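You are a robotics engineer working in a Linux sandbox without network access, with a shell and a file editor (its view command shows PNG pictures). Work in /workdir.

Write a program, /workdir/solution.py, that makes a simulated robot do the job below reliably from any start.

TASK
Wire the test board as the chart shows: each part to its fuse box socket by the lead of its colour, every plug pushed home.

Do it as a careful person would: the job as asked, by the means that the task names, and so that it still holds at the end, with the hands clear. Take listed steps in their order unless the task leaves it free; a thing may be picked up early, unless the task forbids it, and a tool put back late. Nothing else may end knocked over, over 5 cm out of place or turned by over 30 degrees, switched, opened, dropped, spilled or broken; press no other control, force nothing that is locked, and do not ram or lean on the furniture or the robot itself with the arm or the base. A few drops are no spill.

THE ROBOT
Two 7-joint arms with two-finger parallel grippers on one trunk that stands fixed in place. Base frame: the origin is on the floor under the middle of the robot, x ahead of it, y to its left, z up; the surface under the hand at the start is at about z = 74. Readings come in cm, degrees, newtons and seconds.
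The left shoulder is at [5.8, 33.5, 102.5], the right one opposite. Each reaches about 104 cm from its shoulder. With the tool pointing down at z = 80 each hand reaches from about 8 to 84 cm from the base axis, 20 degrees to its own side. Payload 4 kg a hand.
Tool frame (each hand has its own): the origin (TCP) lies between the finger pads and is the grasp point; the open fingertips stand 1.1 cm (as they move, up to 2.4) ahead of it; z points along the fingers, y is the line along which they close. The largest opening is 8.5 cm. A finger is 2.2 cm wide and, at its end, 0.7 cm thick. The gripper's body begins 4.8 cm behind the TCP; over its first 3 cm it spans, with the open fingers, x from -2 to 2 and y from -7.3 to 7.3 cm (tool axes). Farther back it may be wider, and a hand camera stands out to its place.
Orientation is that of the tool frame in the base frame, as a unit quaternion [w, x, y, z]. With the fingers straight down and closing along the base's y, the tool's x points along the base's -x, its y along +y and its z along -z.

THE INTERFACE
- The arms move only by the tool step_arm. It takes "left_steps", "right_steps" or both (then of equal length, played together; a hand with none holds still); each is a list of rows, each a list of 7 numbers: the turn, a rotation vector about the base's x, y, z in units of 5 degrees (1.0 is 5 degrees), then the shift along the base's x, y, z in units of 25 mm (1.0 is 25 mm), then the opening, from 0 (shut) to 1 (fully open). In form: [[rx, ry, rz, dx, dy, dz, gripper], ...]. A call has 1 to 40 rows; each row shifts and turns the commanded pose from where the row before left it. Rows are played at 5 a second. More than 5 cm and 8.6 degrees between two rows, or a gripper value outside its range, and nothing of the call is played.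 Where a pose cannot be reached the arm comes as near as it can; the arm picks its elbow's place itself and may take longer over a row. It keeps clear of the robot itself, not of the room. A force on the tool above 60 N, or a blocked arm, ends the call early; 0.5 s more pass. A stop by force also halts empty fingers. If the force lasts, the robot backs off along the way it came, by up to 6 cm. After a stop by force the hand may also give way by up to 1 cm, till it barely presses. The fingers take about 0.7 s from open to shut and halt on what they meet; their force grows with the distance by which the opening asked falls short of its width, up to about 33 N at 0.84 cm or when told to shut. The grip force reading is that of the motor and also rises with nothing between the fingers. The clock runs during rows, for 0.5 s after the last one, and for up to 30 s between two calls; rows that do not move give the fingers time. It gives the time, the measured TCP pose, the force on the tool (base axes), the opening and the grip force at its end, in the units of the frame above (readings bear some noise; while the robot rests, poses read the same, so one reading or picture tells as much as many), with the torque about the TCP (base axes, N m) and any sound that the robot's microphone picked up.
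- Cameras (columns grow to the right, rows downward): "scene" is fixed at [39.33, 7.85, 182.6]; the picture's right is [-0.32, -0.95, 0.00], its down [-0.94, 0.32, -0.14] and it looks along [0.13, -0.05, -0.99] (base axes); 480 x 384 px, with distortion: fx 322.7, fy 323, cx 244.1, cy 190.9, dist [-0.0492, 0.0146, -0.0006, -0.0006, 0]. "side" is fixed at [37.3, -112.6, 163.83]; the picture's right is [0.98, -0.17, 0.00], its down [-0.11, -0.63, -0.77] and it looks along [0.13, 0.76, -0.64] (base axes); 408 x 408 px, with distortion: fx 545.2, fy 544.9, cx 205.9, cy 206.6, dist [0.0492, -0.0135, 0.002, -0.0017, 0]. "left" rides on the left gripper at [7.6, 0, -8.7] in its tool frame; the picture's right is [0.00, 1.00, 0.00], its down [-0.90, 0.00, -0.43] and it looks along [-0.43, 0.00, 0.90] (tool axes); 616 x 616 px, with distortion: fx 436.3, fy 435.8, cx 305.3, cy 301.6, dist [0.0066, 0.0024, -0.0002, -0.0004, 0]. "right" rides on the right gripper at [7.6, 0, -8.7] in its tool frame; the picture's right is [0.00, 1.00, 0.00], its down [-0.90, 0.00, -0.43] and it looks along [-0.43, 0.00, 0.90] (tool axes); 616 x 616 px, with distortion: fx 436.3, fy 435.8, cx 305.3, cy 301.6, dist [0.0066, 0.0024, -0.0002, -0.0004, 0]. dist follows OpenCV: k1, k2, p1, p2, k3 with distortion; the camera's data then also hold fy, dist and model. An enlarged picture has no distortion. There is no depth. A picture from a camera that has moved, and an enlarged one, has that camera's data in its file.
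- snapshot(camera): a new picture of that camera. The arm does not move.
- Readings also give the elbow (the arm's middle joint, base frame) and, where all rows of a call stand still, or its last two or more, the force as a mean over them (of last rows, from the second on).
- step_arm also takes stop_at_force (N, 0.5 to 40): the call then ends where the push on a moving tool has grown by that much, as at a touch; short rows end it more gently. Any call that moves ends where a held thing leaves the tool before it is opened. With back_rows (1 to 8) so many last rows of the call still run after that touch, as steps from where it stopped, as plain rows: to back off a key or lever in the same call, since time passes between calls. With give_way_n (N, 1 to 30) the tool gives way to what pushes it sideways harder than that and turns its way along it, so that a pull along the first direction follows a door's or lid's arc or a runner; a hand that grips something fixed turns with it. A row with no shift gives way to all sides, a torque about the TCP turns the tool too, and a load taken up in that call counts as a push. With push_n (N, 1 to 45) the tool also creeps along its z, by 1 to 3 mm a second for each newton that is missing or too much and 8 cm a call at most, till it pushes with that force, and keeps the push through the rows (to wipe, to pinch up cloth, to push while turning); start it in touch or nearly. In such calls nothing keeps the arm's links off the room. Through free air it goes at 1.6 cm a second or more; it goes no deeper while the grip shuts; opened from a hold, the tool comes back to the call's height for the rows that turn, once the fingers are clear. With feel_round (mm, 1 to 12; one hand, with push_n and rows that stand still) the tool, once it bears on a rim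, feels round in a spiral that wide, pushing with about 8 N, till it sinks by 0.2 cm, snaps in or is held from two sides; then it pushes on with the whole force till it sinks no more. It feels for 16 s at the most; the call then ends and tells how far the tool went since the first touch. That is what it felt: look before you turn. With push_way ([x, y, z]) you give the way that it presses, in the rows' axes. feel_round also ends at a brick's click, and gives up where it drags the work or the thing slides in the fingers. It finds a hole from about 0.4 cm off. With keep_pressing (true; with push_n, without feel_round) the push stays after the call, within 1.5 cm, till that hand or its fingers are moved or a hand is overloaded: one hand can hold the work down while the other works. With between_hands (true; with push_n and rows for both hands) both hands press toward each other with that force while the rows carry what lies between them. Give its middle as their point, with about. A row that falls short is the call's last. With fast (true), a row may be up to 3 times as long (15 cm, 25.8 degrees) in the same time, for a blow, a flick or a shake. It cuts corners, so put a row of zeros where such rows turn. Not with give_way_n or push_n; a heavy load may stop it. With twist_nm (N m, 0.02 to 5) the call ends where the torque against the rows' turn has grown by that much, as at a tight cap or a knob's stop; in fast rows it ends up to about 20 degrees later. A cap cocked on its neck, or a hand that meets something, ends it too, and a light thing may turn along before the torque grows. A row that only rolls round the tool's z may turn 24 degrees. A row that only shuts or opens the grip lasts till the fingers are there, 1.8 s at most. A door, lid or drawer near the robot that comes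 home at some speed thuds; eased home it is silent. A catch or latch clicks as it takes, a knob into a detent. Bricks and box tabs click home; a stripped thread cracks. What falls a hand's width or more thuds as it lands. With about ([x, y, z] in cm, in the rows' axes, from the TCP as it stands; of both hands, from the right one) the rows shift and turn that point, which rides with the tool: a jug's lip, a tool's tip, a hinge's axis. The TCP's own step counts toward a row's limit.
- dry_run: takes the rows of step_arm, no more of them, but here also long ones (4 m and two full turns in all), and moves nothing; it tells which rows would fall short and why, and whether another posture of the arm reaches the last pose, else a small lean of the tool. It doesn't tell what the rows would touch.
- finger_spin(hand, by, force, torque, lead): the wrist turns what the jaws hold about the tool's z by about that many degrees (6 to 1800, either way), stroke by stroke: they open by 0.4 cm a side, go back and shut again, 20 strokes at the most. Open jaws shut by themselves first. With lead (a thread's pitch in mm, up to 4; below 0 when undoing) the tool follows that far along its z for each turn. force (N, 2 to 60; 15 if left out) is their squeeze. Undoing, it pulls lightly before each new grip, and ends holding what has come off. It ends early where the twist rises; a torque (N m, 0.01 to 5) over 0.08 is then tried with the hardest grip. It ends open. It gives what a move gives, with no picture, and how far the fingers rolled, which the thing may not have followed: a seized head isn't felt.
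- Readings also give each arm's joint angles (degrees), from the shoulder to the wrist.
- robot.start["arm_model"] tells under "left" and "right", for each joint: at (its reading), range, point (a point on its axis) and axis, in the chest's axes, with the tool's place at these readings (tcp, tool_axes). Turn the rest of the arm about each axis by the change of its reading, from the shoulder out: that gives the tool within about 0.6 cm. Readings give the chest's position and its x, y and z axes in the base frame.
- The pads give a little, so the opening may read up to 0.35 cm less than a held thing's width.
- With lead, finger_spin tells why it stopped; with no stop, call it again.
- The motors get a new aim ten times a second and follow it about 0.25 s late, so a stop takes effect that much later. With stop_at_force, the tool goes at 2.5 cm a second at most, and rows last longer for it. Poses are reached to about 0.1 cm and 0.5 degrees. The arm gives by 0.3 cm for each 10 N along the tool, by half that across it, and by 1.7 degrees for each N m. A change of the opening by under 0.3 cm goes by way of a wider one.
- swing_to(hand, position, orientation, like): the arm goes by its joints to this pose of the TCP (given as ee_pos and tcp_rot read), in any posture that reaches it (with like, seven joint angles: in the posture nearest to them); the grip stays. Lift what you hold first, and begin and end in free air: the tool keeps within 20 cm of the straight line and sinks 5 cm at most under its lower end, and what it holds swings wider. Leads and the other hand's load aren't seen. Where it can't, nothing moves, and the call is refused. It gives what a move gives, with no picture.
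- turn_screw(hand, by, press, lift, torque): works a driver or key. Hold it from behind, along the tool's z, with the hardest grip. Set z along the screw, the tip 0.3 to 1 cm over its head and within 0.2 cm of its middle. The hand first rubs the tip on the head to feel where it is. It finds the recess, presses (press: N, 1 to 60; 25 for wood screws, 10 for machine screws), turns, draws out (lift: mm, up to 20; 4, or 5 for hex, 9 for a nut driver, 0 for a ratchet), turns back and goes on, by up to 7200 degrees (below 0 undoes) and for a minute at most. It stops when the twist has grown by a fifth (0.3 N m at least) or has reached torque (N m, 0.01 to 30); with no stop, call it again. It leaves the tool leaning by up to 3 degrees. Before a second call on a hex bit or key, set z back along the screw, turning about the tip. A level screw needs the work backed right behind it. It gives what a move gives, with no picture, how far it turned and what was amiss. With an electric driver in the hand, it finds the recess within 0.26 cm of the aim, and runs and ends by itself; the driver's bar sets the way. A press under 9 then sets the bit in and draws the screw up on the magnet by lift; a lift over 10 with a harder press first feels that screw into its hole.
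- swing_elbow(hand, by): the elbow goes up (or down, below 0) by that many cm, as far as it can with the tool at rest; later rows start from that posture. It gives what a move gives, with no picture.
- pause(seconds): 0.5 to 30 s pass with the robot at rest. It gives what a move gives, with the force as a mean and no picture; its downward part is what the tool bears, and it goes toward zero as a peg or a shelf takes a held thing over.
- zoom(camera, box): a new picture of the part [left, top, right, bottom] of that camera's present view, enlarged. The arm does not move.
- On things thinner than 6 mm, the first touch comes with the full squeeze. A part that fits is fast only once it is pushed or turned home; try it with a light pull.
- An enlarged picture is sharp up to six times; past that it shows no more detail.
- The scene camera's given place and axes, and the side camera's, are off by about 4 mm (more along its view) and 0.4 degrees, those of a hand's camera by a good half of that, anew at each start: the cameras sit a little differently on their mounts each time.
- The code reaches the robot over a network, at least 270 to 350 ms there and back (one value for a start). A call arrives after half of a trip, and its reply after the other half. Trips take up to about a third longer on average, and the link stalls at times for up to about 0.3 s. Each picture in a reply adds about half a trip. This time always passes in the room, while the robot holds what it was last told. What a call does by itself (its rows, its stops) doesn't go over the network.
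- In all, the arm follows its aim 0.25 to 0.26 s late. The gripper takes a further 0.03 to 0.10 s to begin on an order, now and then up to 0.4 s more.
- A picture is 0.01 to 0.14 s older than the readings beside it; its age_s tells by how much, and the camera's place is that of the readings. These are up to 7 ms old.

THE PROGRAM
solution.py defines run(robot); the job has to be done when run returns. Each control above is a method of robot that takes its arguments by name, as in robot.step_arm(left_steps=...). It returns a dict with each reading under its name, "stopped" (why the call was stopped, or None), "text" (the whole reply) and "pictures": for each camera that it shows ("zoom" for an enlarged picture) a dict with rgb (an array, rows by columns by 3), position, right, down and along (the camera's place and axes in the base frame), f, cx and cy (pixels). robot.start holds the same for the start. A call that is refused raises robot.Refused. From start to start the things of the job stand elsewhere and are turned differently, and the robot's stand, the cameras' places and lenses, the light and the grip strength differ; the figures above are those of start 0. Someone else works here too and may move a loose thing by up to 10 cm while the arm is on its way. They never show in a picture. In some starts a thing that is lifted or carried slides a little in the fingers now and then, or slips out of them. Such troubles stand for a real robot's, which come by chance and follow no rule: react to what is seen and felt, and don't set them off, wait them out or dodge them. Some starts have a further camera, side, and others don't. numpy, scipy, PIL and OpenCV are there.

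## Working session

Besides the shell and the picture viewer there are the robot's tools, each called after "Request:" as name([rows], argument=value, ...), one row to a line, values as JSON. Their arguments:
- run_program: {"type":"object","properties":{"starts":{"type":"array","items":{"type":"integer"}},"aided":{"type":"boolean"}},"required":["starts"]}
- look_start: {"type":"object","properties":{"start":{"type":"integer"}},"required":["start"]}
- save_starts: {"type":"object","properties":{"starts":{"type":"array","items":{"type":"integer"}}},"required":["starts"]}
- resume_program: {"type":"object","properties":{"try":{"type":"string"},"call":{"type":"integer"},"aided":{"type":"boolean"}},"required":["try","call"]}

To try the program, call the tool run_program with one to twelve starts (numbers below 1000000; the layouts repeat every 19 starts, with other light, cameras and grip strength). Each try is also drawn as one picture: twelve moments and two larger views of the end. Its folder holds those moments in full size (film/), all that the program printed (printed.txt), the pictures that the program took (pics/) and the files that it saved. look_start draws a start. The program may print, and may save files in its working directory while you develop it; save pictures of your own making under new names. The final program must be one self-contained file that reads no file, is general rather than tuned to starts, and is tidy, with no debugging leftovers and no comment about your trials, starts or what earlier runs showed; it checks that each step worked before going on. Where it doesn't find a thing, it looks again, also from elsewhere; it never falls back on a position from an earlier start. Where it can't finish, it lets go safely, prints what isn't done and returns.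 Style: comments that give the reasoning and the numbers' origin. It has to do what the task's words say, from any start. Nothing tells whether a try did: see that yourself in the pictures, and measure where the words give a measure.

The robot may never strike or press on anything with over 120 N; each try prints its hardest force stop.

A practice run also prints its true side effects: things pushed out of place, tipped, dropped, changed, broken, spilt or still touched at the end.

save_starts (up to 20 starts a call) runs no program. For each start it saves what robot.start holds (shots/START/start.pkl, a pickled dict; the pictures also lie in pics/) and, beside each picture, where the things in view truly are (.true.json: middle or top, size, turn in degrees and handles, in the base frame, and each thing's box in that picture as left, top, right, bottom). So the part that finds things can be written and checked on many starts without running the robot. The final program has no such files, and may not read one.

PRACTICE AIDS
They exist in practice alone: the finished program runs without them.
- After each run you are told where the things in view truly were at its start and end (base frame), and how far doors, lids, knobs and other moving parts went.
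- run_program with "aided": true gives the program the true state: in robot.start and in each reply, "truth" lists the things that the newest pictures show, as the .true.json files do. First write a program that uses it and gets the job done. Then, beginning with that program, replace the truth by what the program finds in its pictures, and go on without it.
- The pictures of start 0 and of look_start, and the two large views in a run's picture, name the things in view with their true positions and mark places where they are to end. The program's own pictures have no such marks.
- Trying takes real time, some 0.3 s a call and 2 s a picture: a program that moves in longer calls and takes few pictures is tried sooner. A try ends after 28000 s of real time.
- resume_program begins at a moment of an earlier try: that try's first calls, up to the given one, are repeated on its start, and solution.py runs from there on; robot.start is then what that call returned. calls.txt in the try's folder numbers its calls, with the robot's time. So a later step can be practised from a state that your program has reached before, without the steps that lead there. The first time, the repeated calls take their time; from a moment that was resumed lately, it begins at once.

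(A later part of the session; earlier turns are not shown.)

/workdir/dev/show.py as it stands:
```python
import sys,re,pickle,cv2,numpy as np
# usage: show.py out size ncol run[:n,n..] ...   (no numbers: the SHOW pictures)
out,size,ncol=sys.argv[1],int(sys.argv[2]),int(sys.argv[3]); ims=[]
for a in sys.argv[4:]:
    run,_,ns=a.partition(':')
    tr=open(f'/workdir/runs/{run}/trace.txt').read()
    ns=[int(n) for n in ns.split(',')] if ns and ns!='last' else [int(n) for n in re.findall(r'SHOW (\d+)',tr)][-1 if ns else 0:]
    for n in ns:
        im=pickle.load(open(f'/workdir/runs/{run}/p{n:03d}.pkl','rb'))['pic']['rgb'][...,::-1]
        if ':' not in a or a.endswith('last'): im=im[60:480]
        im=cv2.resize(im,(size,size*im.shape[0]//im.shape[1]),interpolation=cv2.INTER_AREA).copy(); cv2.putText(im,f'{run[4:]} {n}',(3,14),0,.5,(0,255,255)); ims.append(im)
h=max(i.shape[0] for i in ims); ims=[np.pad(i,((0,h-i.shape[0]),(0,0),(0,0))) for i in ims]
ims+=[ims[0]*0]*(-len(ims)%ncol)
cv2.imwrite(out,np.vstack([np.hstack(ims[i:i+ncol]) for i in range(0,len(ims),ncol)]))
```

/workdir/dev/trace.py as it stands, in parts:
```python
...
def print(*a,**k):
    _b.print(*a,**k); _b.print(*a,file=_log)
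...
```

View /workdir/v/a.png

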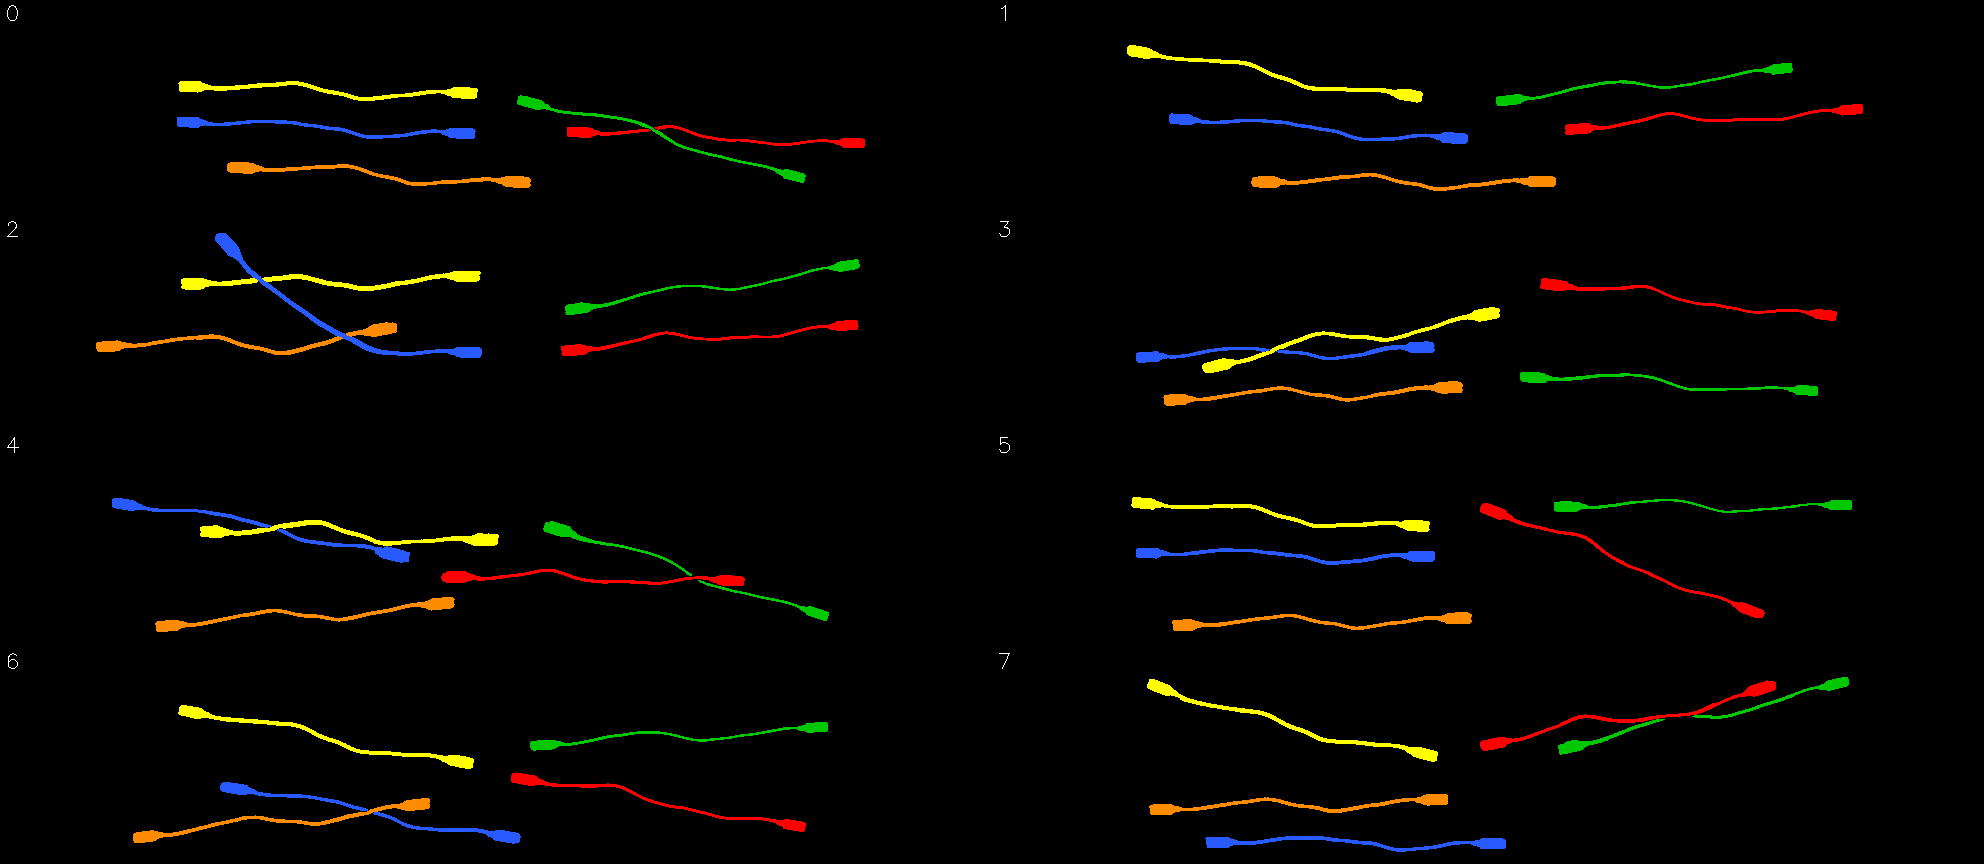

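```bash
cd /workdir && for s in 0 1 2 3 4 5 6 7; do echo "== $s"; grep -B1 -A0 "^ *tip" runs/013_start$s/trace.txt | grep -v '^--' | paste - - | sed -E 's/ +/ /g; s/J \[[^]]*\]//' | cut -c1-200; done
```

```text
== 0
 #54 t=137.6 step_ L [60.18, -0.55, 80.29]  w 1.29 F [-1.24, 0.88, 6.76] stopped in row 3 (left hand): it sank and bears again, or is held from snap 	 tip [-0.12 0. -0.11]
 #102 t=225.2 step_ R [69.36, 18.84, 79.74]  w 1.27 F [-1.55, -1.37, 6.16] stopped in row 3 (right hand): it sank and bears again, or is held fro snap 	 tip [-0.01 -0.01 -0.08]
 #127 t=272.1 step_ L [60.12, -5.04, 80.35]  w 1.29 F [-1.11, 0.89, 6.51] stopped in row 3 (left hand): it sank and bears again, or is held from snap 	 tip [-0.12 -0.05 -0.09]
 #176 t=360.1 step_ R [68.79, -17.05, 79.95]  w 1.27 F [-1.63, -0.24, 6.67] stopped in row 3 (right hand): it sank and bears again, or is held fro snap 	 tip [-0.03 -0.02 -0.05]
 #202 t=410.0 step_ R [60.07, 3.02, 80.59]  w 1.28 F [-0.38, -0.56, 6.44] stopped in row 3 (right hand): it sank and bears again, or is held fro snap 	 tip [-0.07 0.01 0.04]
 #253 t=517.5 step_ L [68.97, 8.39, 79.78]  w 1.28 F [-1.69, 0.41, 6.66] stopped in row 3 (left hand): it sank and bears again, or is held from snap 	 tip [-0.08 0.03 -0.12]
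 #292 t=594.2 step_ R [61.02, -14.5, 80.53]  w 1.27 F [-0.9, -1.14, 6.1] stopped in row 3 (right hand): it sank and bears again, or is held fro snap 	 tip [-0.05 -0.03 -0.07]
 #346 t=704.0 step_ R [69.28, -31.14, 79.88]  w 1.28 F [-0.03, -0.46, 6.68] stopped in row 3 (right hand): it sank and bears again, or is held fro snap 	 tip [ 0. 0.09 -0.04]
 #373 t=761.3 step_ L [60.12, -9.06, 80.41]  w 1.26 F [-0.68, 1.2, 6.21] stopped in row 3 (left hand): it sank and bears again, or is held from snap 	 tip [-0.06 -0.07 -0.12]
 #428 t=873.6 step_ R [68.83, -5.45, 79.8]  w 1.27 F [-1.59, -0.91, 6.76] stopped in row 3 (right hand): it sank and bears again, or is held fro snap 	 tip [-0.1 -0.03 -0.06]
== 1
 #57 t=145.5 step_ L [55.19, 4.39, 80.34]  w 1.3 F [-0.29, 1.72, 6.39] stopped in row 3 (left hand): it sank and bears again, or is held from snap 	 tip [-0.08 -0.05 -0.13]
 #89 t=205.9 step_ L [64.58, 26.65, 79.95]  w 1.29 F [-1.36, 0.66, 6.24] stopped in row 3 (left hand): it sank and bears again, or is held from snap 	 tip [-0.03 0.12 -0.09]
 #114 t=268.3 step_ R [56.42, -9.7, 80.48]  w 1.29 F [-0.1, -0.26, 6.09] stopped in row 3 (right hand): it sank and bears again, or is held fro snap 	 tip [-0.07 -0.14 -0.02]
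 #144 t=326.3 step_ R [64.68, -26.41, 79.89]  w 1.27 F [-1.32, 0.14, 6.23] stopped in row 3 (right hand): it sank and bears again, or is held fro snap 	 tip [-0.02 0. -0.04]
 #168 t=381.8 step_ L [54.97, -0.0, 80.39]  w 1.25 F [-0.4, 0.95, 6.6] stopped in row 3 (left hand): it sank and bears again, or is held from snap 	 tip [-0.14 -0.01 -0.13]
 #219 t=485.8 step_ R [63.66, -11.95, 79.86]  w 1.29 F [-1.24, -0.65, 6.55] stopped in row 3 (right hand): it sank and bears again, or is held fro snap 	 tip [-0.04 0.05 -0.03]
 #245 t=531.2 step_ R [55.03, 8.03, 80.56]  w 1.28 F [-1.19, -0.93, 6.34] stopped in row 3 (right hand): it sank and bears again, or is held fro snap 	 tip [-0.11 0.02 -0.04]
 #296 t=644.5 step_ L [64.03, 13.42, 80.11]  w 1.29 F [-1.86, 0.73, 6.78] stopped in row 3 (left hand): it sank and bears again, or is held from 	 tip [0.02 0.05 0.2 ]
 #327 t=720.9 step_ L [63.76, 13.61, 80.04]  w 1.27 F [0.2, 0.13, 7.92] 	 tip [-0.21 0.22 0.08]
 #389 t=870.8 step_ L [64.25, 14.18, 80.01]  w 1.31 F [0.18, 1.04, 7.72] 	 tip [-0.3 0.03 0.04]
 #421 t=931.0 step_ L [64.63, 14.05, 80.14]  w 1.29 F [-2.0, 1.52, 6.98] stopped in row 3 (left hand): it sank and bears again, or is held from 	 tip [0.01 0.03 0.25]
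 #452 t=998.1 step_ L [55.11, -3.99, 80.42]  w 1.28 F [-1.12, 1.16, 6.34] stopped in row 3 (left hand): it sank and bears again, or is held from snap 	 tip [-0.08 0. -0.12]
 #503 t=1111.6 step_ R [63.79, -0.49, 79.8]  w 1.27 F [-1.37, 0.22, 6.96] stopped in row 3 (right hand): it sank and bears again, or is held fro snap 	 tip [-0.03 -0.05 -0.04]
 #536 t=1178.4 step_ L [64.56, 14.08, 79.85]  w 1.25 F [-1.12, 1.05, 6.49] stopped in row 3 (left hand): it sank and bears again, or is held from snap 	 tip [-0.09 0.12 -0.08]
== 2
 #101 t=258.7 step_ L [50.32, -5.1, 80.37]  w 1.27 F [-0.37, 1.35, 7.15] stopped in row 3 (left hand): it sank and bears again, or is held from snap 	 tip [-0.13 -0.01 -0.1 ]
 #128 t=312.7 step_ R [59.22, 13.8, 79.74]  w 1.26 F [-0.26, -0.92, 6.35] stopped in row 3 (right hand): it sank and bears again, or is held fro snap 	 tip [-0.1 -0.06 -0.13]
 #153 t=362.2 step_ R [51.42, -19.79, 80.4]  w 1.31 F [-0.61, -0.44, 6.08] stopped in row 3 (right hand): it sank and bears again, or is held fro snap 	 tip [ 0. -0.04 -0.09]
 #182 t=425.2 step_ R [58.88, -35.45, 79.85]  w 1.28 F [-1.46, 0.42, 6.5] stopped in row 3 (right hand): it sank and bears again, or is held fro snap 	 tip [-0.01 -0.08 -0.04]
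 #220 t=506.2 step_ L [51.88, -8.16, 80.52]  w 1.28 F [0.09, 0.86, 6.78] stopped in row 3 (left hand): it sank and bears again, or is held from snap 	 tip [-0.03 0.01 -0.04]
 #383 t=879.7 step_ R [50.29, -1.66, 80.22]  w 1.28 F [-0.55, 0.18, 7.12] stopped in row 3 (right hand): it sank and bears again, or is held fro snap 	 tip [ 0.14 -0.2 -0.27]
 #434 t=1001.5 step_ L [58.88, 3.66, 79.91]  w 1.29 F [-1.01, 0.41, 7.87] 	 tip [-0.16 0.25 -0.01]
 #468 t=1066.3 step_ R [58.86, 2.14, 79.89]  w 1.29 F [-1.48, -1.23, 6.69] stopped in row 3 (right hand): it sank and bears again, or is held fro snap 	 tip [-0.09 -0. -0.07]
 #505 t=1141.3 step_ L [51.96, -12.15, 80.45]  w 1.28 F [-0.63, 1.18, 7.56] stopped in row 3 (left hand): it sank and bears again, or is held from snap 	 tip [ 0.05 0.13 -0.09]
 #633 t=1444.5 step_ R [59.64, -11.54, 79.81]  w 1.29 F [-1.13, -0.27, 6.57] stopped in row 3 (right hand): it sank and bears again, or is held fro snap 	 tip [-0.01 -0.11 -0.09]
== 3
 #66 t=164.2 step_ R [56.93, -4.77, 80.37]  w 1.29 F [-0.87, -0.71, 6.77] stopped in row 3 (right hand): it sank and bears again, or is held fro snap 	 tip [ 0.03 -0.07 -0.08]
 #133 t=316.1 step_ R [56.88, -4.78, 80.51]  w 1.31 F [-0.9, -0.91, 6.35] stopped in row 3 (right hand): it sank and bears again, or is held fro snap 	 tip [-0.02 -0.1 0.08]
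 #216 t=527.4 step_ L [56.92, -1.12, 80.49]  w 1.27 F [-0.89, 1.61, 7.09] stopped in row 3 (left hand): it sank and bears again, or is held from snap 	 tip [ 0.03 0.14 -0.03]
 #313 t=747.7 step_ L [55.24, 5.46, 80.38]  w 1.31 F [-1.45, 1.27, 6.3] stopped in row 3 (left hand): it sank and bears again, or is held from snap 	 tip [-0.02 0.03 -0.03]
 #374 t=891.6 step_ L [64.01, -6.64, 79.8]  w 1.29 F [-1.79, 1.43, 6.33] stopped in row 3 (left hand): it sank and bears again, or is held from snap 	 tip [-0.07 0.03 -0.06]
 #398 t=943.5 step_ L [56.45, 10.69, 80.35]  w 1.3 F [-0.55, 1.12, 6.36] stopped in row 3 (left hand): it sank and bears again, or is held from snap 	 tip [ 0.01 0.07 -0.06]
 #474 t=1099.5 step_ L [64.13, 28.63, 79.79]  w 1.28 F [-1.31, 0.32, 6.58] stopped in row 3 (left hand): it sank and bears again, or is held from snap 	 tip [-0.08 -0.13 -0.09]
 #501 t=1152.9 step_ R [55.1, 13.02, 80.46]  w 1.26 F [-0.42, -0.41, 6.45] stopped in row 3 (right hand): it sank and bears again, or is held fro snap 	 tip [-0.06 0.02 0.03]
 #551 t=1259.9 step_ L [63.83, 18.4, 79.84]  w 1.28 F [-0.72, 1.08, 6.63] stopped in row 3 (left hand): it sank and bears again, or is held from snap 	 tip [-0.17 0.05 -0.07]
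 #577 t=1312.6 step_ L [55.1, 0.48, 80.35]  w 1.29 F [-0.26, 1.1, 6.4] stopped in row 3 (left hand): it sank and bears again, or is held from snap 	 tip [ 0.06 -0.02 -0.06]
 #628 t=1427.1 step_ R [63.86, 4.13, 79.79]  w 1.27 F [-1.39, -1.29, 6.46] stopped in row 3 (right hand): it sank and bears again, or is held fro snap 	 tip [ 0.04 0.09 -0.1 ]
 #661 t=1503.1 step_ R [56.93, -4.88, 80.51]  w 1.25 F [-0.9, -0.97, 6.5] stopped in row 3 (right hand): it sank and bears again, or is held fro snap 	 tip [ 0.03 -0.03 -0.09]
 #720 t=1644.8 step_ R [56.39, -4.76, 80.37]  w 1.28 F [-0.76, -0.95, 6.68] stopped in row 3 (right hand): it sank and bears again, or is held fro snap 	 tip [-0.07 -0.12 -0.08]
 #748 t=1701.7 step_ R [63.89, -20.92, 79.84]  w 1.3 F [-1.18, -0.53, 6.23] stopped in row 3 (right hand): it sank and bears again, or is held fro snap 	 tip [-0.08 -0.03 -0.05]
== 4
 #56 t=144.3 step_ R [60.94, -9.64, 80.48]  w 1.29 F [-0.43, -0.26, 6.09] stopped in row 3 (right hand): it sank and bears again, or is held fro snap 	 tip [-0.04 -0.12 -0.09]
 #104 t=246.6 step_ R [69.67, -26.49, 79.86]  w 1.28 F [-1.49, -0.26, 6.55] stopped in row 3 (right hand): it sank and bears again, or is held fro snap 	 tip [ 0.01 -0.1 -0.03]
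 #170 t=386.0 step_ L [61.39, 1.8, 80.37]  w 1.29 F [0.12, 0.74, 6.52] stopped in row 3 (left hand): it sank and bears again, or is held from snap 	 tip [-0.06 0.09 -0.06]
 #225 t=500.2 step_ L [68.94, -11.59, 79.97]  w 1.28 F [-1.38, 0.76, 6.33] stopped in row 3 (left hand): it sank and bears again, or is held from snap 	 tip [-0.09 0.01 -0.01]
 #251 t=543.6 step_ L [60.54, 5.35, 80.53]  w 1.28 F [-0.87, 1.11, 6.28] stopped in row 3 (left hand): it sank and bears again, or is held from snap 	 tip [-0.15 0.09 -0.04]
 #300 t=630.6 step_ L [69.51, 26.64, 79.79]  w 1.29 F [-0.72, 0.69, 6.8] stopped in row 3 (left hand): it sank and bears again, or is held from snap 	 tip [-0.1 0.06 -0.02]
 #326 t=685.8 step_ R [60.11, 8.07, 80.54]  w 1.29 F [-1.54, -1.2, 7.01] stopped in row 3 (right hand): it sank and bears again, or is held fro snap 	 tip [-0.06 0.02 0.04]
 #377 t=790.0 step_ L [68.93, 13.41, 79.88]  w 1.29 F [-1.32, 1.0, 6.61] stopped in row 3 (left hand): it sank and bears again, or is held from snap 	 tip [-0.08 -0. -0.04]
 #404 t=841.5 step_ L [60.18, -3.98, 80.63]  w 1.27 F [-1.76, 1.32, 6.49] stopped in row 3 (left hand): it sank and bears again, or is held from 	 tip [ 0.08 -0.03 0.26]
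 #483 t=997.2 step_ L [60.17, -3.98, 80.64]  w 1.27 F [-1.56, 0.8, 6.89] stopped in row 3 (left hand): it sank and bears again, or is held from snap 	 tip [-0.05 -0.03 -0.01]
 #686 t=1449.2 step_ R [69.58, -1.54, 79.77]  w 1.29 F [-0.31, -1.16, 6.28] stopped in row 3 (right hand): it sank and bears again, or is held fro snap 	 tip [-0.05 -0.1 -0.14]
== 5
 #55 t=142.1 step_ L [51.94, 5.8, 80.33]  w 1.3 F [-1.18, 1.12, 6.59] stopped in row 3 (left hand): it sank and bears again, or is held from snap 	 tip [ 0.02 0.08 -0.13]
 #118 t=274.1 step_ R [59.22, 23.76, 79.75]  w 1.29 F [-0.83, -1.58, 5.99] stopped in row 3 (right hand): it sank and bears again, or is held fro snap 	 tip [-0.1 -0.03 -0.06]
 #143 t=318.1 step_ R [50.19, -7.97, 80.46]  w 1.28 F [-0.35, -1.5, 6.48] stopped in row 3 (right hand): it sank and bears again, or is held fro snap 	 tip [-0.06 0.02 -0.1 ]
 #168 t=361.2 step_ R [59.03, -24.17, 79.79]  w 1.28 F [-0.63, 0.34, 6.89] stopped in row 3 (right hand): it sank and bears again, or is held fro snap 	 tip [-0.08 0.02 -0.08]
 #245 t=510.1 step_ L [51.96, 1.75, 80.48]  w 1.28 F [-0.36, 1.52, 6.99] stopped in row 3 (left hand): it sank and bears again, or is held from snap 	 tip [0.04 0.05 0.03]
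 #278 t=582.4 step_ R [59.6, -14.08, 79.87]  w 1.28 F [-1.25, -0.85, 6.92] stopped in row 3 (right hand): it sank and bears again, or is held fro snap 	 tip [-0.06 -0.11 -0. ]
 #306 t=633.7 step_ R [50.14, 8.01, 80.28]  w 1.3 F [-0.76, -0.5, 6.4] stopped in row 3 (right hand): it sank and bears again, or is held fro snap 	 tip [-0.1 0. -0.13]
 #359 t=746.1 step_ L [58.97, 13.37, 79.8]  w 1.29 F [-0.94, 0.7, 6.73] stopped in row 3 (left hand): it sank and bears again, or is held from snap 	 tip [-0.05 -0. -0.08]
 #385 t=798.5 step_ L [51.98, -2.12, 80.54]  w 1.27 F [-0.4, -0.05, 7.18] stopped in row 3 (left hand): it sank and bears again, or is held from snap 	 tip [0.06 0.08 0.04]
 #413 t=867.2 step_ R [58.82, -0.71, 79.86]  w 1.32 F [-0.32, 0.13, 7.81] 	 tip [-0.17 0.17 -0.05]
 #449 t=958.1 step_ L [58.56, 0.48, 79.72]  w 1.26 F [0.76, 1.07, 7.57] 	 tip [-0.34 0.05 -0.09]
 #485 t=1044.7 step_ L [59.72, 1.73, 79.79]  w 1.28 F [-0.48, 0.21, 8.06] stopped in row 3 (left hand): it sank and bears again, or is held from 	 tip [ 0.12 0.15 -0.11]
 #519 t=1130.5 step_ L [59.43, 1.61, 79.76]  w 1.28 F [0.34, 0.6, 7.47] 	 tip [-0.19 0.05 -0.14]
 #558 t=1206.3 step_ L [58.77, 0.47, 79.99]  w 1.27 F [-0.67, 0.28, 8.22] stopped in row 3 (left hand): it sank and bears again, or is held from 	 tip [-0.04 0.01 0.03]
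 #594 t=1283.7 step_ L [59.75, 1.4, 80.17]  w 1.26 F [-1.69, 1.23, 6.95] stopped in row 3 (left hand): it sank and bears again, or is held from 	 tip [ 0.09 -0.08 0.23]
 #633 t=1368.5 step_ R [59.47, -1.77, 79.86]  w 1.31 F [-0.78, -0.55, 7.36] stopped in row 3 (right hand): it sank and bears again, or is held fro snap 	 tip [-0.07 -0.08 -0.05]
== 6
 #57 t=144.7 step_ R [51.94, -9.81, 80.46]  w 1.29 F [-0.97, -0.91, 6.32] stopped in row 3 (right hand): it sank and bears again, or is held fro snap 	 tip [ 0.03 -0.09 -0.09]
 #82 t=191.4 step_ R [59.61, -26.54, 79.85]  w 1.27 F [-1.72, -0.83, 6.45] stopped in row 3 (right hand): it sank and bears again, or is held fro snap 	 tip [-0.07 -0.07 -0.04]
 #108 t=259.1 step_ L [50.07, 0.73, 80.44]  w 1.28 F [-0.21, -1.51, 7.13] stopped in row 3 (left hand): it sank and bears again, or is held from snap 	 tip [ 0.01 0.24 -0.04]
 #159 t=366.6 step_ R [58.76, -12.05, 79.89]  w 1.29 F [-1.79, 0.16, 6.76] stopped in row 3 (right hand): it sank and bears again, or is held fro snap 	 tip [-0.13 0. -0.03]
 #185 t=409.1 step_ R [50.14, 7.56, 80.42]  w 1.26 F [-1.1, -0.92, 6.73] stopped in row 3 (right hand): it sank and bears again, or is held fro snap 	 tip [-0.13 -0. -0.06]
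 #235 t=510.9 step_ L [58.86, 13.4, 79.79]  w 1.3 F [-0.59, 1.02, 6.38] stopped in row 3 (left hand): it sank and bears again, or is held from snap 	 tip [-0.04 -0.02 -0.11]
 #261 t=561.1 step_ L [51.92, -2.22, 80.51]  w 1.29 F [-0.1, 1.29, 7.05] stopped in row 3 (left hand): it sank and bears again, or is held from snap 	 tip [ 0.01 0.1 -0.04]
 #330 t=700.0 step_ R [59.56, -1.53, 79.85]  w 1.29 F [-0.71, -1.14, 6.29] stopped in row 3 (right hand): it sank and bears again, or is held fro snap 	 tip [-0.07 -0.02 -0.07]
 #357 t=764.7 step_ R [51.94, 2.25, 80.43]  w 1.3 F [-0.9, -0.69, 6.67] stopped in row 3 (right hand): it sank and bears again, or is held fro snap 	 tip [ 0.04 -0.09 -0.07]
 #386 t=824.9 step_ L [59.56, 26.56, 79.78]  w 1.27 F [-0.7, 1.11, 6.55] stopped in row 3 (left hand): it sank and bears again, or is held from snap 	 tip [-0.04 0.05 -0.05]
== 7
 #57 t=153.4 step_ L [56.43, 5.86, 80.26]  w 1.3 F [-0.96, 0.22, 7.25] stopped in row 3 (left hand): it sank and bears again, or is held from snap 	 tip [-0.02 0.07 -0.21]
 #85 t=213.8 step_ R [64.13, 23.67, 79.71]  w 1.28 F [-0.92, -0.6, 7.88] stopped in row 3 (right hand): it sank and bears again, or is held fro snap 	 tip [-0.06 0.01 -0.24]
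 #110 t=257.4 step_ R [55.08, -7.97, 80.36]  w 1.27 F [-0.9, -0.96, 6.29] stopped in row 3 (right hand): it sank and bears again, or is held fro snap 	 tip [-0.06 -0.01 -0.16]
 #141 t=324.8 step_ R [64.52, -26.82, 79.86]  w 1.28 F [-0.9, -0.06, 7.55] stopped in row 3 (right hand): it sank and bears again, or is held fro snap 	 tip [-0.08 -0.33 -0.01]
 #166 t=375.7 step_ L [55.08, -0.02, 80.47]  w 1.27 F [-0.57, 0.63, 6.64] stopped in row 3 (left hand): it sank and bears again, or is held from snap 	 tip [-0.08 -0.06 -0.09]
 #192 t=442.4 step_ R [63.64, -12.13, 79.57]  w 1.3 F [-0.92, 0.74, 7.85] 	 tip [-0.21 -0.1 -0.27]
 #251 t=556.0 step_ L [63.91, -11.59, 79.79]  w 1.27 F [-0.7, 0.96, 6.8] stopped in row 3 (left hand): it sank and bears again, or is held from snap 	 tip [-0.05 -0. -0.09]
 #278 t=605.5 step_ R [55.16, 8.03, 80.43]  w 1.28 F [-1.15, -0.87, 6.73] stopped in row 3 (right hand): it sank and bears again, or is held fro snap 	 tip [-0.03 -0.01 -0.14]
 #332 t=715.9 step_ L [63.98, 13.39, 80.03]  w 1.3 F [-1.04, 0.32, 7.9] stopped in row 3 (left hand): it sank and bears again, or is held from 	 tip [-0.04 -0.01 0.17]
 #366 t=786.8 step_ R [63.68, 12.05, 79.88]  w 1.29 F [-1.22, -1.21, 6.68] stopped in row 3 (right hand): it sank and bears again, or is held fro snap 	 tip [-0.19 -0.03 -0. ]
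 #394 t=847.2 step_ L [55.2, -4.03, 80.41]  w 1.27 F [-1.03, 1.03, 6.31] stopped in row 3 (left hand): it sank and bears again, or is held from snap 	 tip [-0.1 -0.07 -0.05]
 #498 t=1072.5 step_ R [63.76, -0.52, 79.83]  w 1.29 F [-1.06, -0.17, 6.78] stopped in row 3 (right hand): it sank and bears again, or is held fro snap 	 tip [-0.01 -0.08 -0.07]
```

```bash
cd /workdir && grep -v "^ *#" runs/013_start2/trace.txt | cut -c1-190 | head -150
```

```text
       REFUSED swing_to it found no way there; nothing moved
    refused 0 32 [ 19.  57. -67.  97.  92.  78.  66.] [ 11.  32. -15. 106. 143. -23.  75.] [52.93  2.35 89.81]
board at [51.91 -9.94 74.04], turned -0.0 degrees; sockets fit to 0.09 px
looking at the chart again: the chart's lettering does not match the board's
['blue', 'red', 'yellow', 'green', 'orange']
    == checkpoint 40 blue
    reach left 2.12 [  3.  34. -29. 124.  93. -30. -33.]
    plug [36.84 -6.58 74.52] [-0.02 -1.   -0.  ] over floor 0.48 agreement 1.08 TRUE-mine [-0.04  0.05  0.08] tilt 90 mine 90
blue lead: the plug does not lie flat
    reach left 1.92 [ 20.  48. -46. 122. -94. -93.  18.]
    plug [50.04 23.37 74.75] [ 0.74  0.67 -0.03] over floor 0.71 agreement 1.09 TRUE-mine [ 0.01 -0.02 -0.05] tilt 89 mine 88
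blue lead: the plug does not lie flat
    spots [(np.float64(0.4), array([-20.2 ,   0.94])), (np.float64(0.9), array([-19.16,   5.83])), (np.float64(1.0), array([-19.68,   3.39]))]
    reach right 0.86 [ -5.  56. -88. 105.  57.  80.  -7.]
    plug [36.86 -6.63 74.62] [-0.02 -1.    0.02] over floor 0.58 agreement 1.01 TRUE-mine [-0.06  0.1  -0.02] tilt 90 mine 89
    == checkpoint 78 blue
    reach left 3.29 [ -6.  44. -50. 130.  64. -18.   0.]
    plug [31.52 -9.   74.7 ] [-0.05 -1.   -0.  ] over floor 0.66 agreement 1.09 TRUE-mine [-0.02 -0.03  0.  ] tilt 90 mine 90
    in hand 0.05 0.83 TRUE-mine [-0.01  0.01  0.05] tilt 90 mine 90
       REFUSED swing_to it found no way there; nothing moved
    refused 0 17 [ -5.  43. -48. 131.  65. -20.  -2.] [ -1.  39. -57. 118.  80.  15.  48.] [41.64 -6.16 89.94]
       REFUSED swing_to it found no way there; nothing moved
    refused 8 27 [ -5.  39. -53. 124.  72.  -4.  22.] [  4.  43. -59. 112.  88.  36.  77.] [47.51 -5.45 89.63]
    in hand 0.00 0.82 TRUE-mine [-0.02  0.11  0.07] tilt 1 mine 0
    tip [-0.13 -0.01 -0.1 ]
    == checkpoint 105 blue
    reach right 3.2 [ 20.  76. -58.  32.   9.  94.  99.]
    plug [45.5  17.   74.89] [-0.79  0.59 -0.2 ] over floor 0.85 agreement 1.04 TRUE-mine [ 0.05 -0.04  0.02] tilt 77 mine 79
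    in hand 0.00 0.82 TRUE-mine [-0.1   0.06 -0.01] tilt 77 mine 79
    in hand 0.00 0.82 TRUE-mine [-0.11 -0.02 -0.03] tilt 3 mine 0
    tip [-0.1  -0.06 -0.13]
    == checkpoint 132 red
    reach right 1.57 [-32.  37. -13. 122. 132. -63. -26.]
    plug [ 37.06 -19.56  74.55] [-0.1  1.   0. ] over floor 0.50 agreement 1.08 TRUE-mine [ 0.05 -0.1   0.05] tilt 90 mine 90
    in hand 0.00 0.84 TRUE-mine [-0.1   0.02 -0.1 ] tilt 90 mine 90
    in hand 0.00 0.84 TRUE-mine [-0.08 -0.02 -0.13] tilt 1 mine 0
    tip [ 0.   -0.04 -0.09]
    == checkpoint 157 red
    reach right 1.74 [  10.   50.  -10.   82. -144.  -96.   24.]
       REFUSED swing_to it found no way there; nothing moved
    refused 0 12 [ 30.  37.  82.  90. 152. -91.  53.] [ 22.  41.  47.  87.  41. -93.  43.] [ 74.11 -12.9  129.38]
       REFUSED swing_to it found no way there; nothing moved
    refused 6 18 [ 26.  39.  64.  89.  96. -92.  48.] [ 19.  44.  30.  86. -15. -94.  37.] [ 74.53 -31.1  142.3 ]
    plug [ 44.6  -39.75  74.99] [-0.5  -0.8  -0.31] over floor 0.95 agreement 0.97 TRUE-mine [-0.06  0.    0.03] tilt 69 mine 72
    in hand 0.05 0.81 TRUE-mine [-0.04 -0.    0.  ] tilt 72 mine 72
    in hand 0.05 0.82 TRUE-mine [ 0.04 -0.02 -0.01] tilt 1 mine 0
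    tip [-0.01 -0.08 -0.04]
    == checkpoint 186 yellow
    reach left 2.13 [-23.  73. -92. 108.  69.  38.   6.]
    plug [46.19 -6.36 74.62] [ 0.03 -1.   -0.  ] over floor 0.58 agreement 1.06 TRUE-mine [ 0.   -0.07  0.08] tilt 90 mine 90
yellow lead: the plug does not lie flat
    reach left 3.02 [  18.   49.  -33.   92. -128.  -97.   18.]
    plug [45.18 27.81 74.55] [ 0.03  1.   -0.  ] over floor 0.50 agreement 1.09 TRUE-mine [0.02 0.02 0.15] tilt 90 mine 90
    in hand 0.05 0.84 TRUE-mine [-0.02 -0.   -0.08] tilt 90 mine 90
    in hand 0.05 0.59 TRUE-mine [-0.03  0.06 -0.17] tilt 1 mine 0
    tip [-0.03  0.01 -0.04]
    == checkpoint 224 yellow
    reach right 2.14 [ -7.  33. -14. 113. 115. -52. -45.]
yellow lead: the hand has no room at the plug
    spots [(np.float64(0.2), array([-20.06,  18.07])), (np.float64(1.0), array([-19.82,  14.4 ])), (np.float64(1.4), array([-20.92,   6.8 ]))]
    reach right 0.85 [  -1.   52.  -76.   84. -129.  -82.   14.]
    plug [46.31 -4.41 74.66] [0.   1.   0.02] over floor 0.61 agreement 1.01 TRUE-mine [-0.01 -0.06  0.04] tilt 90 mine 89
yellow lead: the fingers shut to 0.00 cm, not on a plug alone
    == checkpoint 248 yellow
    reach right 1.84 [  3.  32.   0. 113. 111. -59. -42.]
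       REFUSED swing_to it found no way there; nothing moved
    refused 0 14 [  12.   46.  -64.   65. -149.  -95.  -66.] [  8.  39. -36.  86. -35. -79. -57.] [ 78.06 -16.34 132.23]
       REFUSED swing_to it found no way there; nothing moved
    refused 7 21 [ 10.  43. -50.  75. -92. -87. -62.] [  6.  36. -22.  96.  22. -72. -52.] [ 69.98   0.73 133.57]
yellow lead: the hand has no room at the plug
    spots [(np.float64(0.2), array([-20.06,  18.07])), (np.float64(1.0), array([-19.82,  14.4 ])), (np.float64(1.4), array([-20.92,   6.8 ]))]
    reach right 0.82 [  -1.   52.  -76.   85. -129.  -82.   14.]
    plug [46.3  -4.42 74.65] [0.   1.   0.02] over floor 0.61 agreement 1.02 TRUE-mine [ 0.   -0.05  0.05] tilt 90 mine 89
yellow lead: the fingers shut to 0.00 cm, not on a plug alone
    == checkpoint 273 yellow
yellow lead: the hand has no room at the plug
    spots [(np.float64(0.2), array([-20.06,  18.07])), (np.float64(1.0), array([-19.82,  14.4 ])), (np.float64(1.4), array([-20.92,   6.8 ]))]
    reach right 0.79 [  -1.   52.  -76.   85. -129.  -82.   14.]
    plug [46.31 -4.42 74.69] [0.   1.   0.02] over floor 0.64 agreement 1.02 TRUE-mine [-0.01 -0.05  0.01] tilt 90 mine 89
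yellow lead: the fingers shut to 0.00 cm, not on a plug alone
    == checkpoint 291 yellow
    reach right 1.84 [ -7.  33. -14. 113. 115. -52. -45.]
       REFUSED swing_to it found no way there; nothing moved
    refused 0 14 [  12.   46.  -63.   65. -150.  -94.  -66.] [  3.  40. -42.  86. -33. -76. -57.] [ 78.97 -16.89 132.17]
       REFUSED swing_to it found no way there; nothing moved
    refused 7 21 [  8.  43. -52.  75. -92. -85. -61.] [ -1.  37. -31.  96.  25. -67. -53.] [ 70.37  -0.14 133.77]
yellow lead: the hand has no room at the plug
    spots [(np.float64(0.2), array([-20.06,  18.07])), (np.float64(1.0), array([-19.82,  14.4 ])), (np.float64(1.4), array([-20.92,   6.8 ]))]
    reach right 0.85 [  -1.   52.  -76.   85. -129.  -82.   14.]
    plug [46.31 -4.38 74.57] [0.   1.   0.02] over floor 0.52 agreement 1.02 TRUE-mine [-0.01 -0.09  0.13] tilt 90 mine 89
yellow lead: the fingers shut to 0.00 cm, not on a plug alone
    == checkpoint 316 yellow
yellow lead: the hand has no room at the plug
    spots [(np.float64(0.2), array([-20.06,  18.07])), (np.float64(1.0), array([-19.82,  14.4 ])), (np.float64(1.4), array([-20.92,   6.8 ]))]
    reach right 0.79 [  -1.   52.  -76.   85. -129.  -82.   14.]
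    plug [46.3  -4.37 74.55] [0.   1.   0.02] over floor 0.51 agreement 1.02 TRUE-mine [ 0.   -0.1   0.15] tilt 90 mine 89
yellow lead: the fingers shut to 0.00 cm, not on a plug alone
    == checkpoint 334 yellow
    reach right 1.84 [ -7.  33. -14. 113. 116. -52. -45.]
       REFUSED swing_to it found no way there; nothing moved
    refused 0 14 [  12.   46.  -64.   65. -149.  -94.  -66.] [  3.  40. -42.  86. -33. -76. -58.] [ 78.89 -16.36 132.35]
       REFUSED swing_to it found no way there; nothing moved
    refused 7 21 [  7.  43. -53.  75. -91. -85. -62.] [ -1.  37. -32.  96.  25. -67. -54.] [ 70.05   0.28 133.88]
yellow lead: the hand has no room at the plug
    spots [(np.float64(0.2), array([-20.06,  18.07])), (np.float64(1.0), array([-19.82,  14.4 ])), (np.float64(1.4), array([-20.92,   6.8 ]))]
    reach right 0.84 [  -1.   52.  -76.   85. -129.  -82.   14.]
    plug [46.3  -4.44 74.76] [0.   1.   0.02] over floor 0.72 agreement 1.02 TRUE-mine [-0.   -0.03 -0.06] tilt 90 mine 89
yellow lead: the fingers shut to 0.02 cm, not on a plug alone
    == checkpoint 359 green
    reach right 2.91 [-47.  52. -42. 107. -27.  59. 131.]
    plug [ 42.26 -19.98  74.6 ] [-0.16  0.99 -0.01] over floor 0.56 agreement 1.04 TRUE-mine [ 0.06 -0.09  0.1 ] tilt 90 mine 90
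    in hand -0.05 0.80 TRUE-mine [-0.01 -0.02  0.1 ] tilt 90 mine 90
    in hand -0.05 0.72 TRUE-mine [-0.05  0.05  0.09] tilt 1 mine 0
    tip [ 0.14 -0.2  -0.27]
    == checkpoint 387 green
green lead: the hand has no room at the plug
    spots [(np.float64(0.4), array([-19.82,  22.4 ])), (np.float64(0.6), array([-20.06, -10.07])), (np.float64(1.3), array([-20.92,  14.8 ]))]
    reach right 1.39 [-33.  46. -74. 103.  47.  70.   6.]
    plug [ 46.65 -25.59  75.16] [-0.45 -0.81 -0.38] over floor 1.12 agreement 0.79 TRUE-mine [-0.02  0.05 -0.04] tilt 65 mine 68
    == checkpoint 411 green
    reach left 3.3 [ 20.  72. -60.  57.   5.  78.  97.]
    plug [ 32.31 -19.91  74.66] [-0.89 -0.46 -0.01] over floor 0.62 agreement 0.99 TRUE-mine [-0.05 -0.06  0.04] tilt 90 mine 89
    in hand 0.05 0.77 TRUE-mine [-0.03 -0.01  0.04] tilt 90 mine 90
    in hand 0.10 0.63 TRUE-mine [-0.01  0.04  0.07] tilt 1 mine 0
    tip [-0.16  0.25 -0.01]
green lead: the plug did not snap home
    spots [(np.float64(0.4), array([-19.82,  22.4 ])), (np.float64(0.6), array([-20.06, -10.07])), (np.float64(1.3), array([-20.92,  14.8 ]))]
    == checkpoint 445 green
    reach right 2.47 [-11.  58. -49.  82.  11.  97. 138.]
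    plug [ 34.02 -18.84  74.65] [-1.    0.03 -0.01] over floor 0.61 agreement 0.98 TRUE-mine [ 0.05  0.04 -0.05] tilt 90 mine 89
    in hand 0.00 0.76 TRUE-mine [-0.06  0.03  0.1 ] tilt 94 mine 90
    in hand -0.05 0.71 TRUE-mine [-0.07 -0.02  0.12] tilt 5 mine 0
    tip [-0.09 -0.   -0.07]
    == checkpoint 472 orange
    reach left 8.28 [-25.  37. -42. 133.  89. -27. -19.]
    plug [39.51  4.37 74.53] [ 0.17 -0.99  0.01] over floor 0.48 agreement 1.08 TRUE-mine [-0.03  0.    0.17] tilt 90 mine 90
orange lead: the plug does not lie flat
    reach left 4.59 [   9.   44.  -36.  114. -126.  -91.    7.]
    plug [37.42 38.17 74.58] [-0.07  1.   -0.01] over floor 0.53 agreement 1.11 TRUE-mine [-0.01 -0.04  0.12] tilt 90 mine 89
    in hand -0.05 0.83 TRUE-mine [-0.09  0.02  0.03] tilt 90 mine 90
    in hand 0.00 0.52 TRUE-mine [-0.07  0.03  0.06] tilt 1 mine 0
    tip [ 0.05  0.13 -0.09]
    == checkpoint 509 orange
    reach right 4.27 [ 11.  43. -12.  99. 135. -68. -41.]
    reach: no clear way for the right hand
    reach right 4.33 [  4.  45. -23.  99. 141. -64. -47.]
    reach: no clear way for the right hand
    reach right 4.46 [ 18.  42.   0. 100. 129. -74. -37.]
    reach: no clear way for the right hand
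    reach right 4.58 [ -3.  48. -33.  99. 148. -60. -53.]
```

```bash
cd /workdir && grep -h "in hand" runs/013_start*/trace.txt | sed -E 's/.*in hand ([-0-9.]+) ([-0-9.]+) TRUE-mine \[ *([-0-9.]+) +([-0-9.]+) +([-0-9.]+) *\] tilt ([0-9]+) mine ([0-9]+)/\1 \2 \3 \4 \5 \6 \7/' | python3 -c "
import sys,numpy as np
np.set_printoptions(precision=2,suppress=True,linewidth=200)
a=np.array([list(map(float,l.split())) for l in sys.stdin if 'truth' not in l and 'None' not in l])
print(len(a),a.mean(0),a.std(0)); 
for r in a:
  if abs(r[0])>.2 or np.abs(r[2:5]).max()>.2 or abs(r[5]-r[6])>6: print(r)
"; sed -n '/#166 /,/#200 /p' runs/013_start7/trace.txt | cut -c1-170; sed -n '/#130 /,/#143 /p' runs/013_start7/trace.txt | cut -c1-170; python3 dev/show.py v/b.png 500 3 013_start7:139,190 013_start2:432
```

```text
194 [ 0.02  0.79 -0.04  0.01  0.01 45.04 44.26] [ 0.06  0.08  0.06  0.04  0.07 43.79 44.39]
[-0.3   0.6  -0.08 -0.01  0.   91.   90.  ]
[-0.4   0.77 -0.09 -0.04 -0.14  4.    0.  ]
[ 0.1   0.85 -0.05 -0.02 -0.21  1.    0.  ]
[ 0.2   0.79  0.13 -0.03  0.2  81.   71.  ]
[ 0.2   0.84  0.18 -0.02  0.15 10.    0.  ]
[-0.1   0.82 -0.24  0.06  0.1   2.    0.  ]
       #166 t=375.7 step_  L [55.08, -0.02, 80.47] J [15, 60, -54, 105, 104, 66, 57] w 1.27 F [-0.57, 0.63, 6.64] stopped in row 3 (left hand): it sank and bears again, o
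    tip [-0.08 -0.06 -0.09]
       #167 t=377.2 step_  L [55.08, -0.02, 80.47] J [15, 60, -54, 105, 104, 66, 57] w 2.56 F [0.06, -0.02, -0.01]   
       #168 t=379.2 step_  L [51.14, -0.13, 86.17] J [16, 52, -58, 108, 96, 69, 58] w 2.56 F [-0.2, 0.1, -0.3]   
       #169 t=380.9 step_  L [51.15, -0.12, 94.0] J [12, 45, -64, 104, 86, 71, 69] w 2.56 F [-0.5, -0.3, -0.1]   
       #170 t=382.4 step_  L [51.11, -0.17, 93.92] J [12, 45, -64, 104, 86, 71, 69] w 8.49 F [-0.15, -0.25, -0.13]   
    == checkpoint 170 yellow
       #171 t=387.6 swing  L [47.48, 36.0, 101.97] J [-41, 42, -73, 81, 35, 95, 150] w 8.49 F [-0.3, 0.0, 0.2] dJ 0   
       #172 t=387.6 snaps left    
       #173 t=392.0 swing  L [34.03, 56.0, 113.94] J [-94, 22, -81, 81, 22, 95, 146] w 8.49 F [-0.2, 0.4, 0.4] dJ 1   
    reach right 3.05 [ 16.  74. -59.  45.   6.  58.  76.]
       #174 t=397.3 swing  R [62.56, 10.02, 98.85] J [0, 65, -61, 50, 7, 65, 87] w 8.53 F [-0.2, -0.4, 0.0] dJ 2   
       #175 t=399.1 swing  R [54.19, 25.92, 91.79] J [17, 73, -57, 44, 4, 59, 76] w 8.53 F [0.3, -0.8, 0.3] dJ 2   
       #176 t=399.1 snaps right    
       #177 t=401.6 step_  R [58.24, 27.79, 84.76] J [25, 85, -56, 21, 4, 70, 82] w 8.53 F [0.9, 0.0, 0.0]   
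       #178 t=401.6 snaps right    
       #179 t=404.1 step_  R [50.06, 24.31, 85.0] J [12, 76, -58, 60, 6, 46, 79] w 8.53 F [1.0, 0.4, 0.7]   
       #180 t=404.1 snaps right    
    plug [53.6  27.4  75.02] [-0.37  0.93 -0.01] over floor 0.59 agreement 1.07 TRUE-mine [ 0.02 -0.06  0.09] tilt 90 mine 90
       #181 t=406.4 step_  R [54.12, 26.05, 81.87] J [16, 84, -60, 44, 6, 54, 84] w 2.62 F [0.0, 0.0, 0.0]   
       #182 t=407.6 step_  R [53.93, 26.01, 78.64] J [16, 87, -60, 45, 6, 53, 86] w 2.62 F [-0.2, 0.0, 0.6]   
       #183 t=409.4 step_  R [54.13, 26.01, 76.77] J [16, 88, -60, 43, 6, 53, 88] w 2.62 F [0.3, 0.1, -0.6]   
       #184 t=411.1 step_  R [54.1, 26.02, 76.78] J [16, 88, -60, 43, 6, 53, 88] w 1.3 F [-0.18, 0.18, -0.2]   
       #185 t=413.3 step_  R [54.2, 25.89, 90.82] J [16, 76, -60, 44, 4, 59, 79] w 1.3 F [1.3, 1.0, 0.2]   
       #186 t=413.3 zoom right    
    in hand -0.05 0.82 TRUE-mine [-0.13  0.03  0.01] tilt 90 mine 90
       #187 t=417.3 swing  R [56.76, 1.54, 101.56] J [5, 39, -56, 77, 43, 62, 87] w 1.3 F [0.1, 0.4, 0.1] dJ 2   
       #188 t=419.8 swing  R [63.87, -12.05, 98.98] J [2, 39, -51, 88, 70, 63, 90] w 1.3 F [-0.4, -0.3, -0.1] dJ 1   
       #189 t=422.7 step_  R [63.94, -12.09, 82.2] J [7, 52, -41, 98, 90, 53, 66] w 1.3 F [0.2, 0.1, 0.3]   
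       #190 t=422.7 zoom right    
    in hand -0.10 0.82 TRUE-mine [-0.24  0.06  0.1 ] tilt 2 mine 0
       #191 t=424.5 step_  R [63.88, -12.06, 81.03] J [8, 53, -40, 98, 92, 53, 64] w 1.3 F [0.2, -0.8, 0.3]   
       #192 t=442.4 step_  R [63.64, -12.13, 79.57] J [10, 54, -36, 103, 100, 50, 56] w 1.3 F [-0.92, 0.74, 7.85]   
    tip [-0.21 -0.1  -0.27]
       #193 t=444.3 step_  R [63.7, -12.16, 86.07] J [8, 46, -39, 100, 89, 50, 68] w 1.3 F [-0.3, 0.1, -1.1]   
yellow lead: the plug did not snap home
       #194 t=445.4 step_  R [63.52, -12.32, 86.27] J [8, 46, -39, 101, 88, 50, 68] w 1.3 F [0.6, -0.1, -0.4]   
    spots [(np.float64(0.6), array([-20.06, -18.07])), (np.float64(1.3), array([-18.07, -20.06])), (np.float64(1.4), array([-19.82, -14.4 ]))]
       #195 t=449.7 swing  R [56.55, 0.8, 101.72] J [1, 34, -56, 89, 50, 48, 74] w 1.3 F [0.8, 0.2, -0.1] dJ 1   
       #196 t=452.8 swing  R [48.18, 19.59, 89.76] J [6, 67, -60, 72, 11, 44, 80] w 1.3 F [-0.4, -0.6, 0.5] dJ 0   
       #197 t=454.2 swing  R [46.54, 23.41, 87.34] J [9, 73, -60, 68, 3, 43, 81] w 1.3 F [0.3, 0.9, 0.6] dJ 0   
       #198 t=456.2 step_  R [46.58, 23.48, 77.92] J [10, 83, -59, 67, 5, 39, 87] w 1.3 F [-0.1, 0.3, -0.5]   
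       #199 t=458.2 step_  R [46.51, 23.39, 76.54] J [10, 84, -59, 67, 6, 38, 88] w 1.3 F [-0.7, 0.9, 2.0] stopped in row 4 (right hand): the force on the tool changed by
       #200 t=459.7 step_  R [46.51, 23.38, 76.54] J [10, 84, -59, 67, 6, 38, 88] w 2.6 F [0.03, 0.17, 0.1]   
       #130 t=295.9 step_  R [51.99, -29.95, 79.13] J [12, 56, -15, 80, -142, -78, 24] w 2.66 F [1.0, -0.6, 0.3]   
       #131 t=297.6 step_  R [51.99, -29.89, 77.22] J [13, 58, -14, 80, -142, -76, 24] w 2.66 F [1.0, 0.2, -0.4]   
       #132 t=299.1 step_  R [51.98, -29.89, 77.25] J [13, 58, -14, 80, -142, -76, 24] w 1.28 F [-0.05, -0.04, 0.12]   
       #133 t=301.4 step_  R [52.04, -29.97, 91.29] J [12, 46, -17, 76, -145, -90, 32] w 1.28 F [0.2, 0.3, 0.2]   
       #134 t=301.4 zoom right    
    in hand 0.20 0.79 TRUE-mine [ 0.13 -0.03  0.2 ] tilt 81 mine 71
       #135 t=304.7 swing  R [55.35, -14.76, 98.83] J [-3, 37, -48, 78, -146, -75, 34] w 1.28 F [-0.2, -0.4, 0.2] dJ 1   
       #136 t=306.5 swing  R [57.23, -8.81, 101.92] J [-12, 40, -62, 77, -147, -67, 35] w 1.28 F [0.5, 0.4, -0.3] dJ 1   
       #137 t=309.0 swing  R [64.59, -26.5, 95.53] J [-46, 56, -74, 86, -147, -49, 38] w 1.28 F [0.1, 0.1, -0.3] dJ 1   
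       #138 t=311.4 step_  R [64.54, -26.53, 82.35] J [-43, 66, -64, 93, -137, -35, 37] w 1.28 F [-0.4, -0.4, 0.2]   
       #139 t=311.4 zoom right    
    in hand 0.20 0.84 TRUE-mine [ 0.18 -0.02  0.15] tilt 10 mine 0
       #140 t=313.2 step_  R [64.55, -26.53, 81.12] J [-43, 67, -64, 93, -136, -33, 37] w 1.28 F [0.2, 0.3, -0.3]   
       #141 t=324.8 step_  R [64.52, -26.82, 79.86] J [-46, 71, -66, 93, -135, -32, 40] w 1.28 F [-0.9, -0.06, 7.55] stopped in row 3 (right hand): it sank and bears agai
    tip [-0.08 -0.33 -0.01]
       #142 t=326.3 step_  R [64.52, -26.82, 79.87] J [-46, 71, -66, 93, -135, -32, 40] w 2.56 F [0.07, 0.17, 0.0]   
       #143 t=328.2 step_  R [62.38, -30.25, 85.71] J [-53, 67, -72, 95, -138, -39, 42] w 2.56 F [-0.7, 0.5, 0.1]   
```

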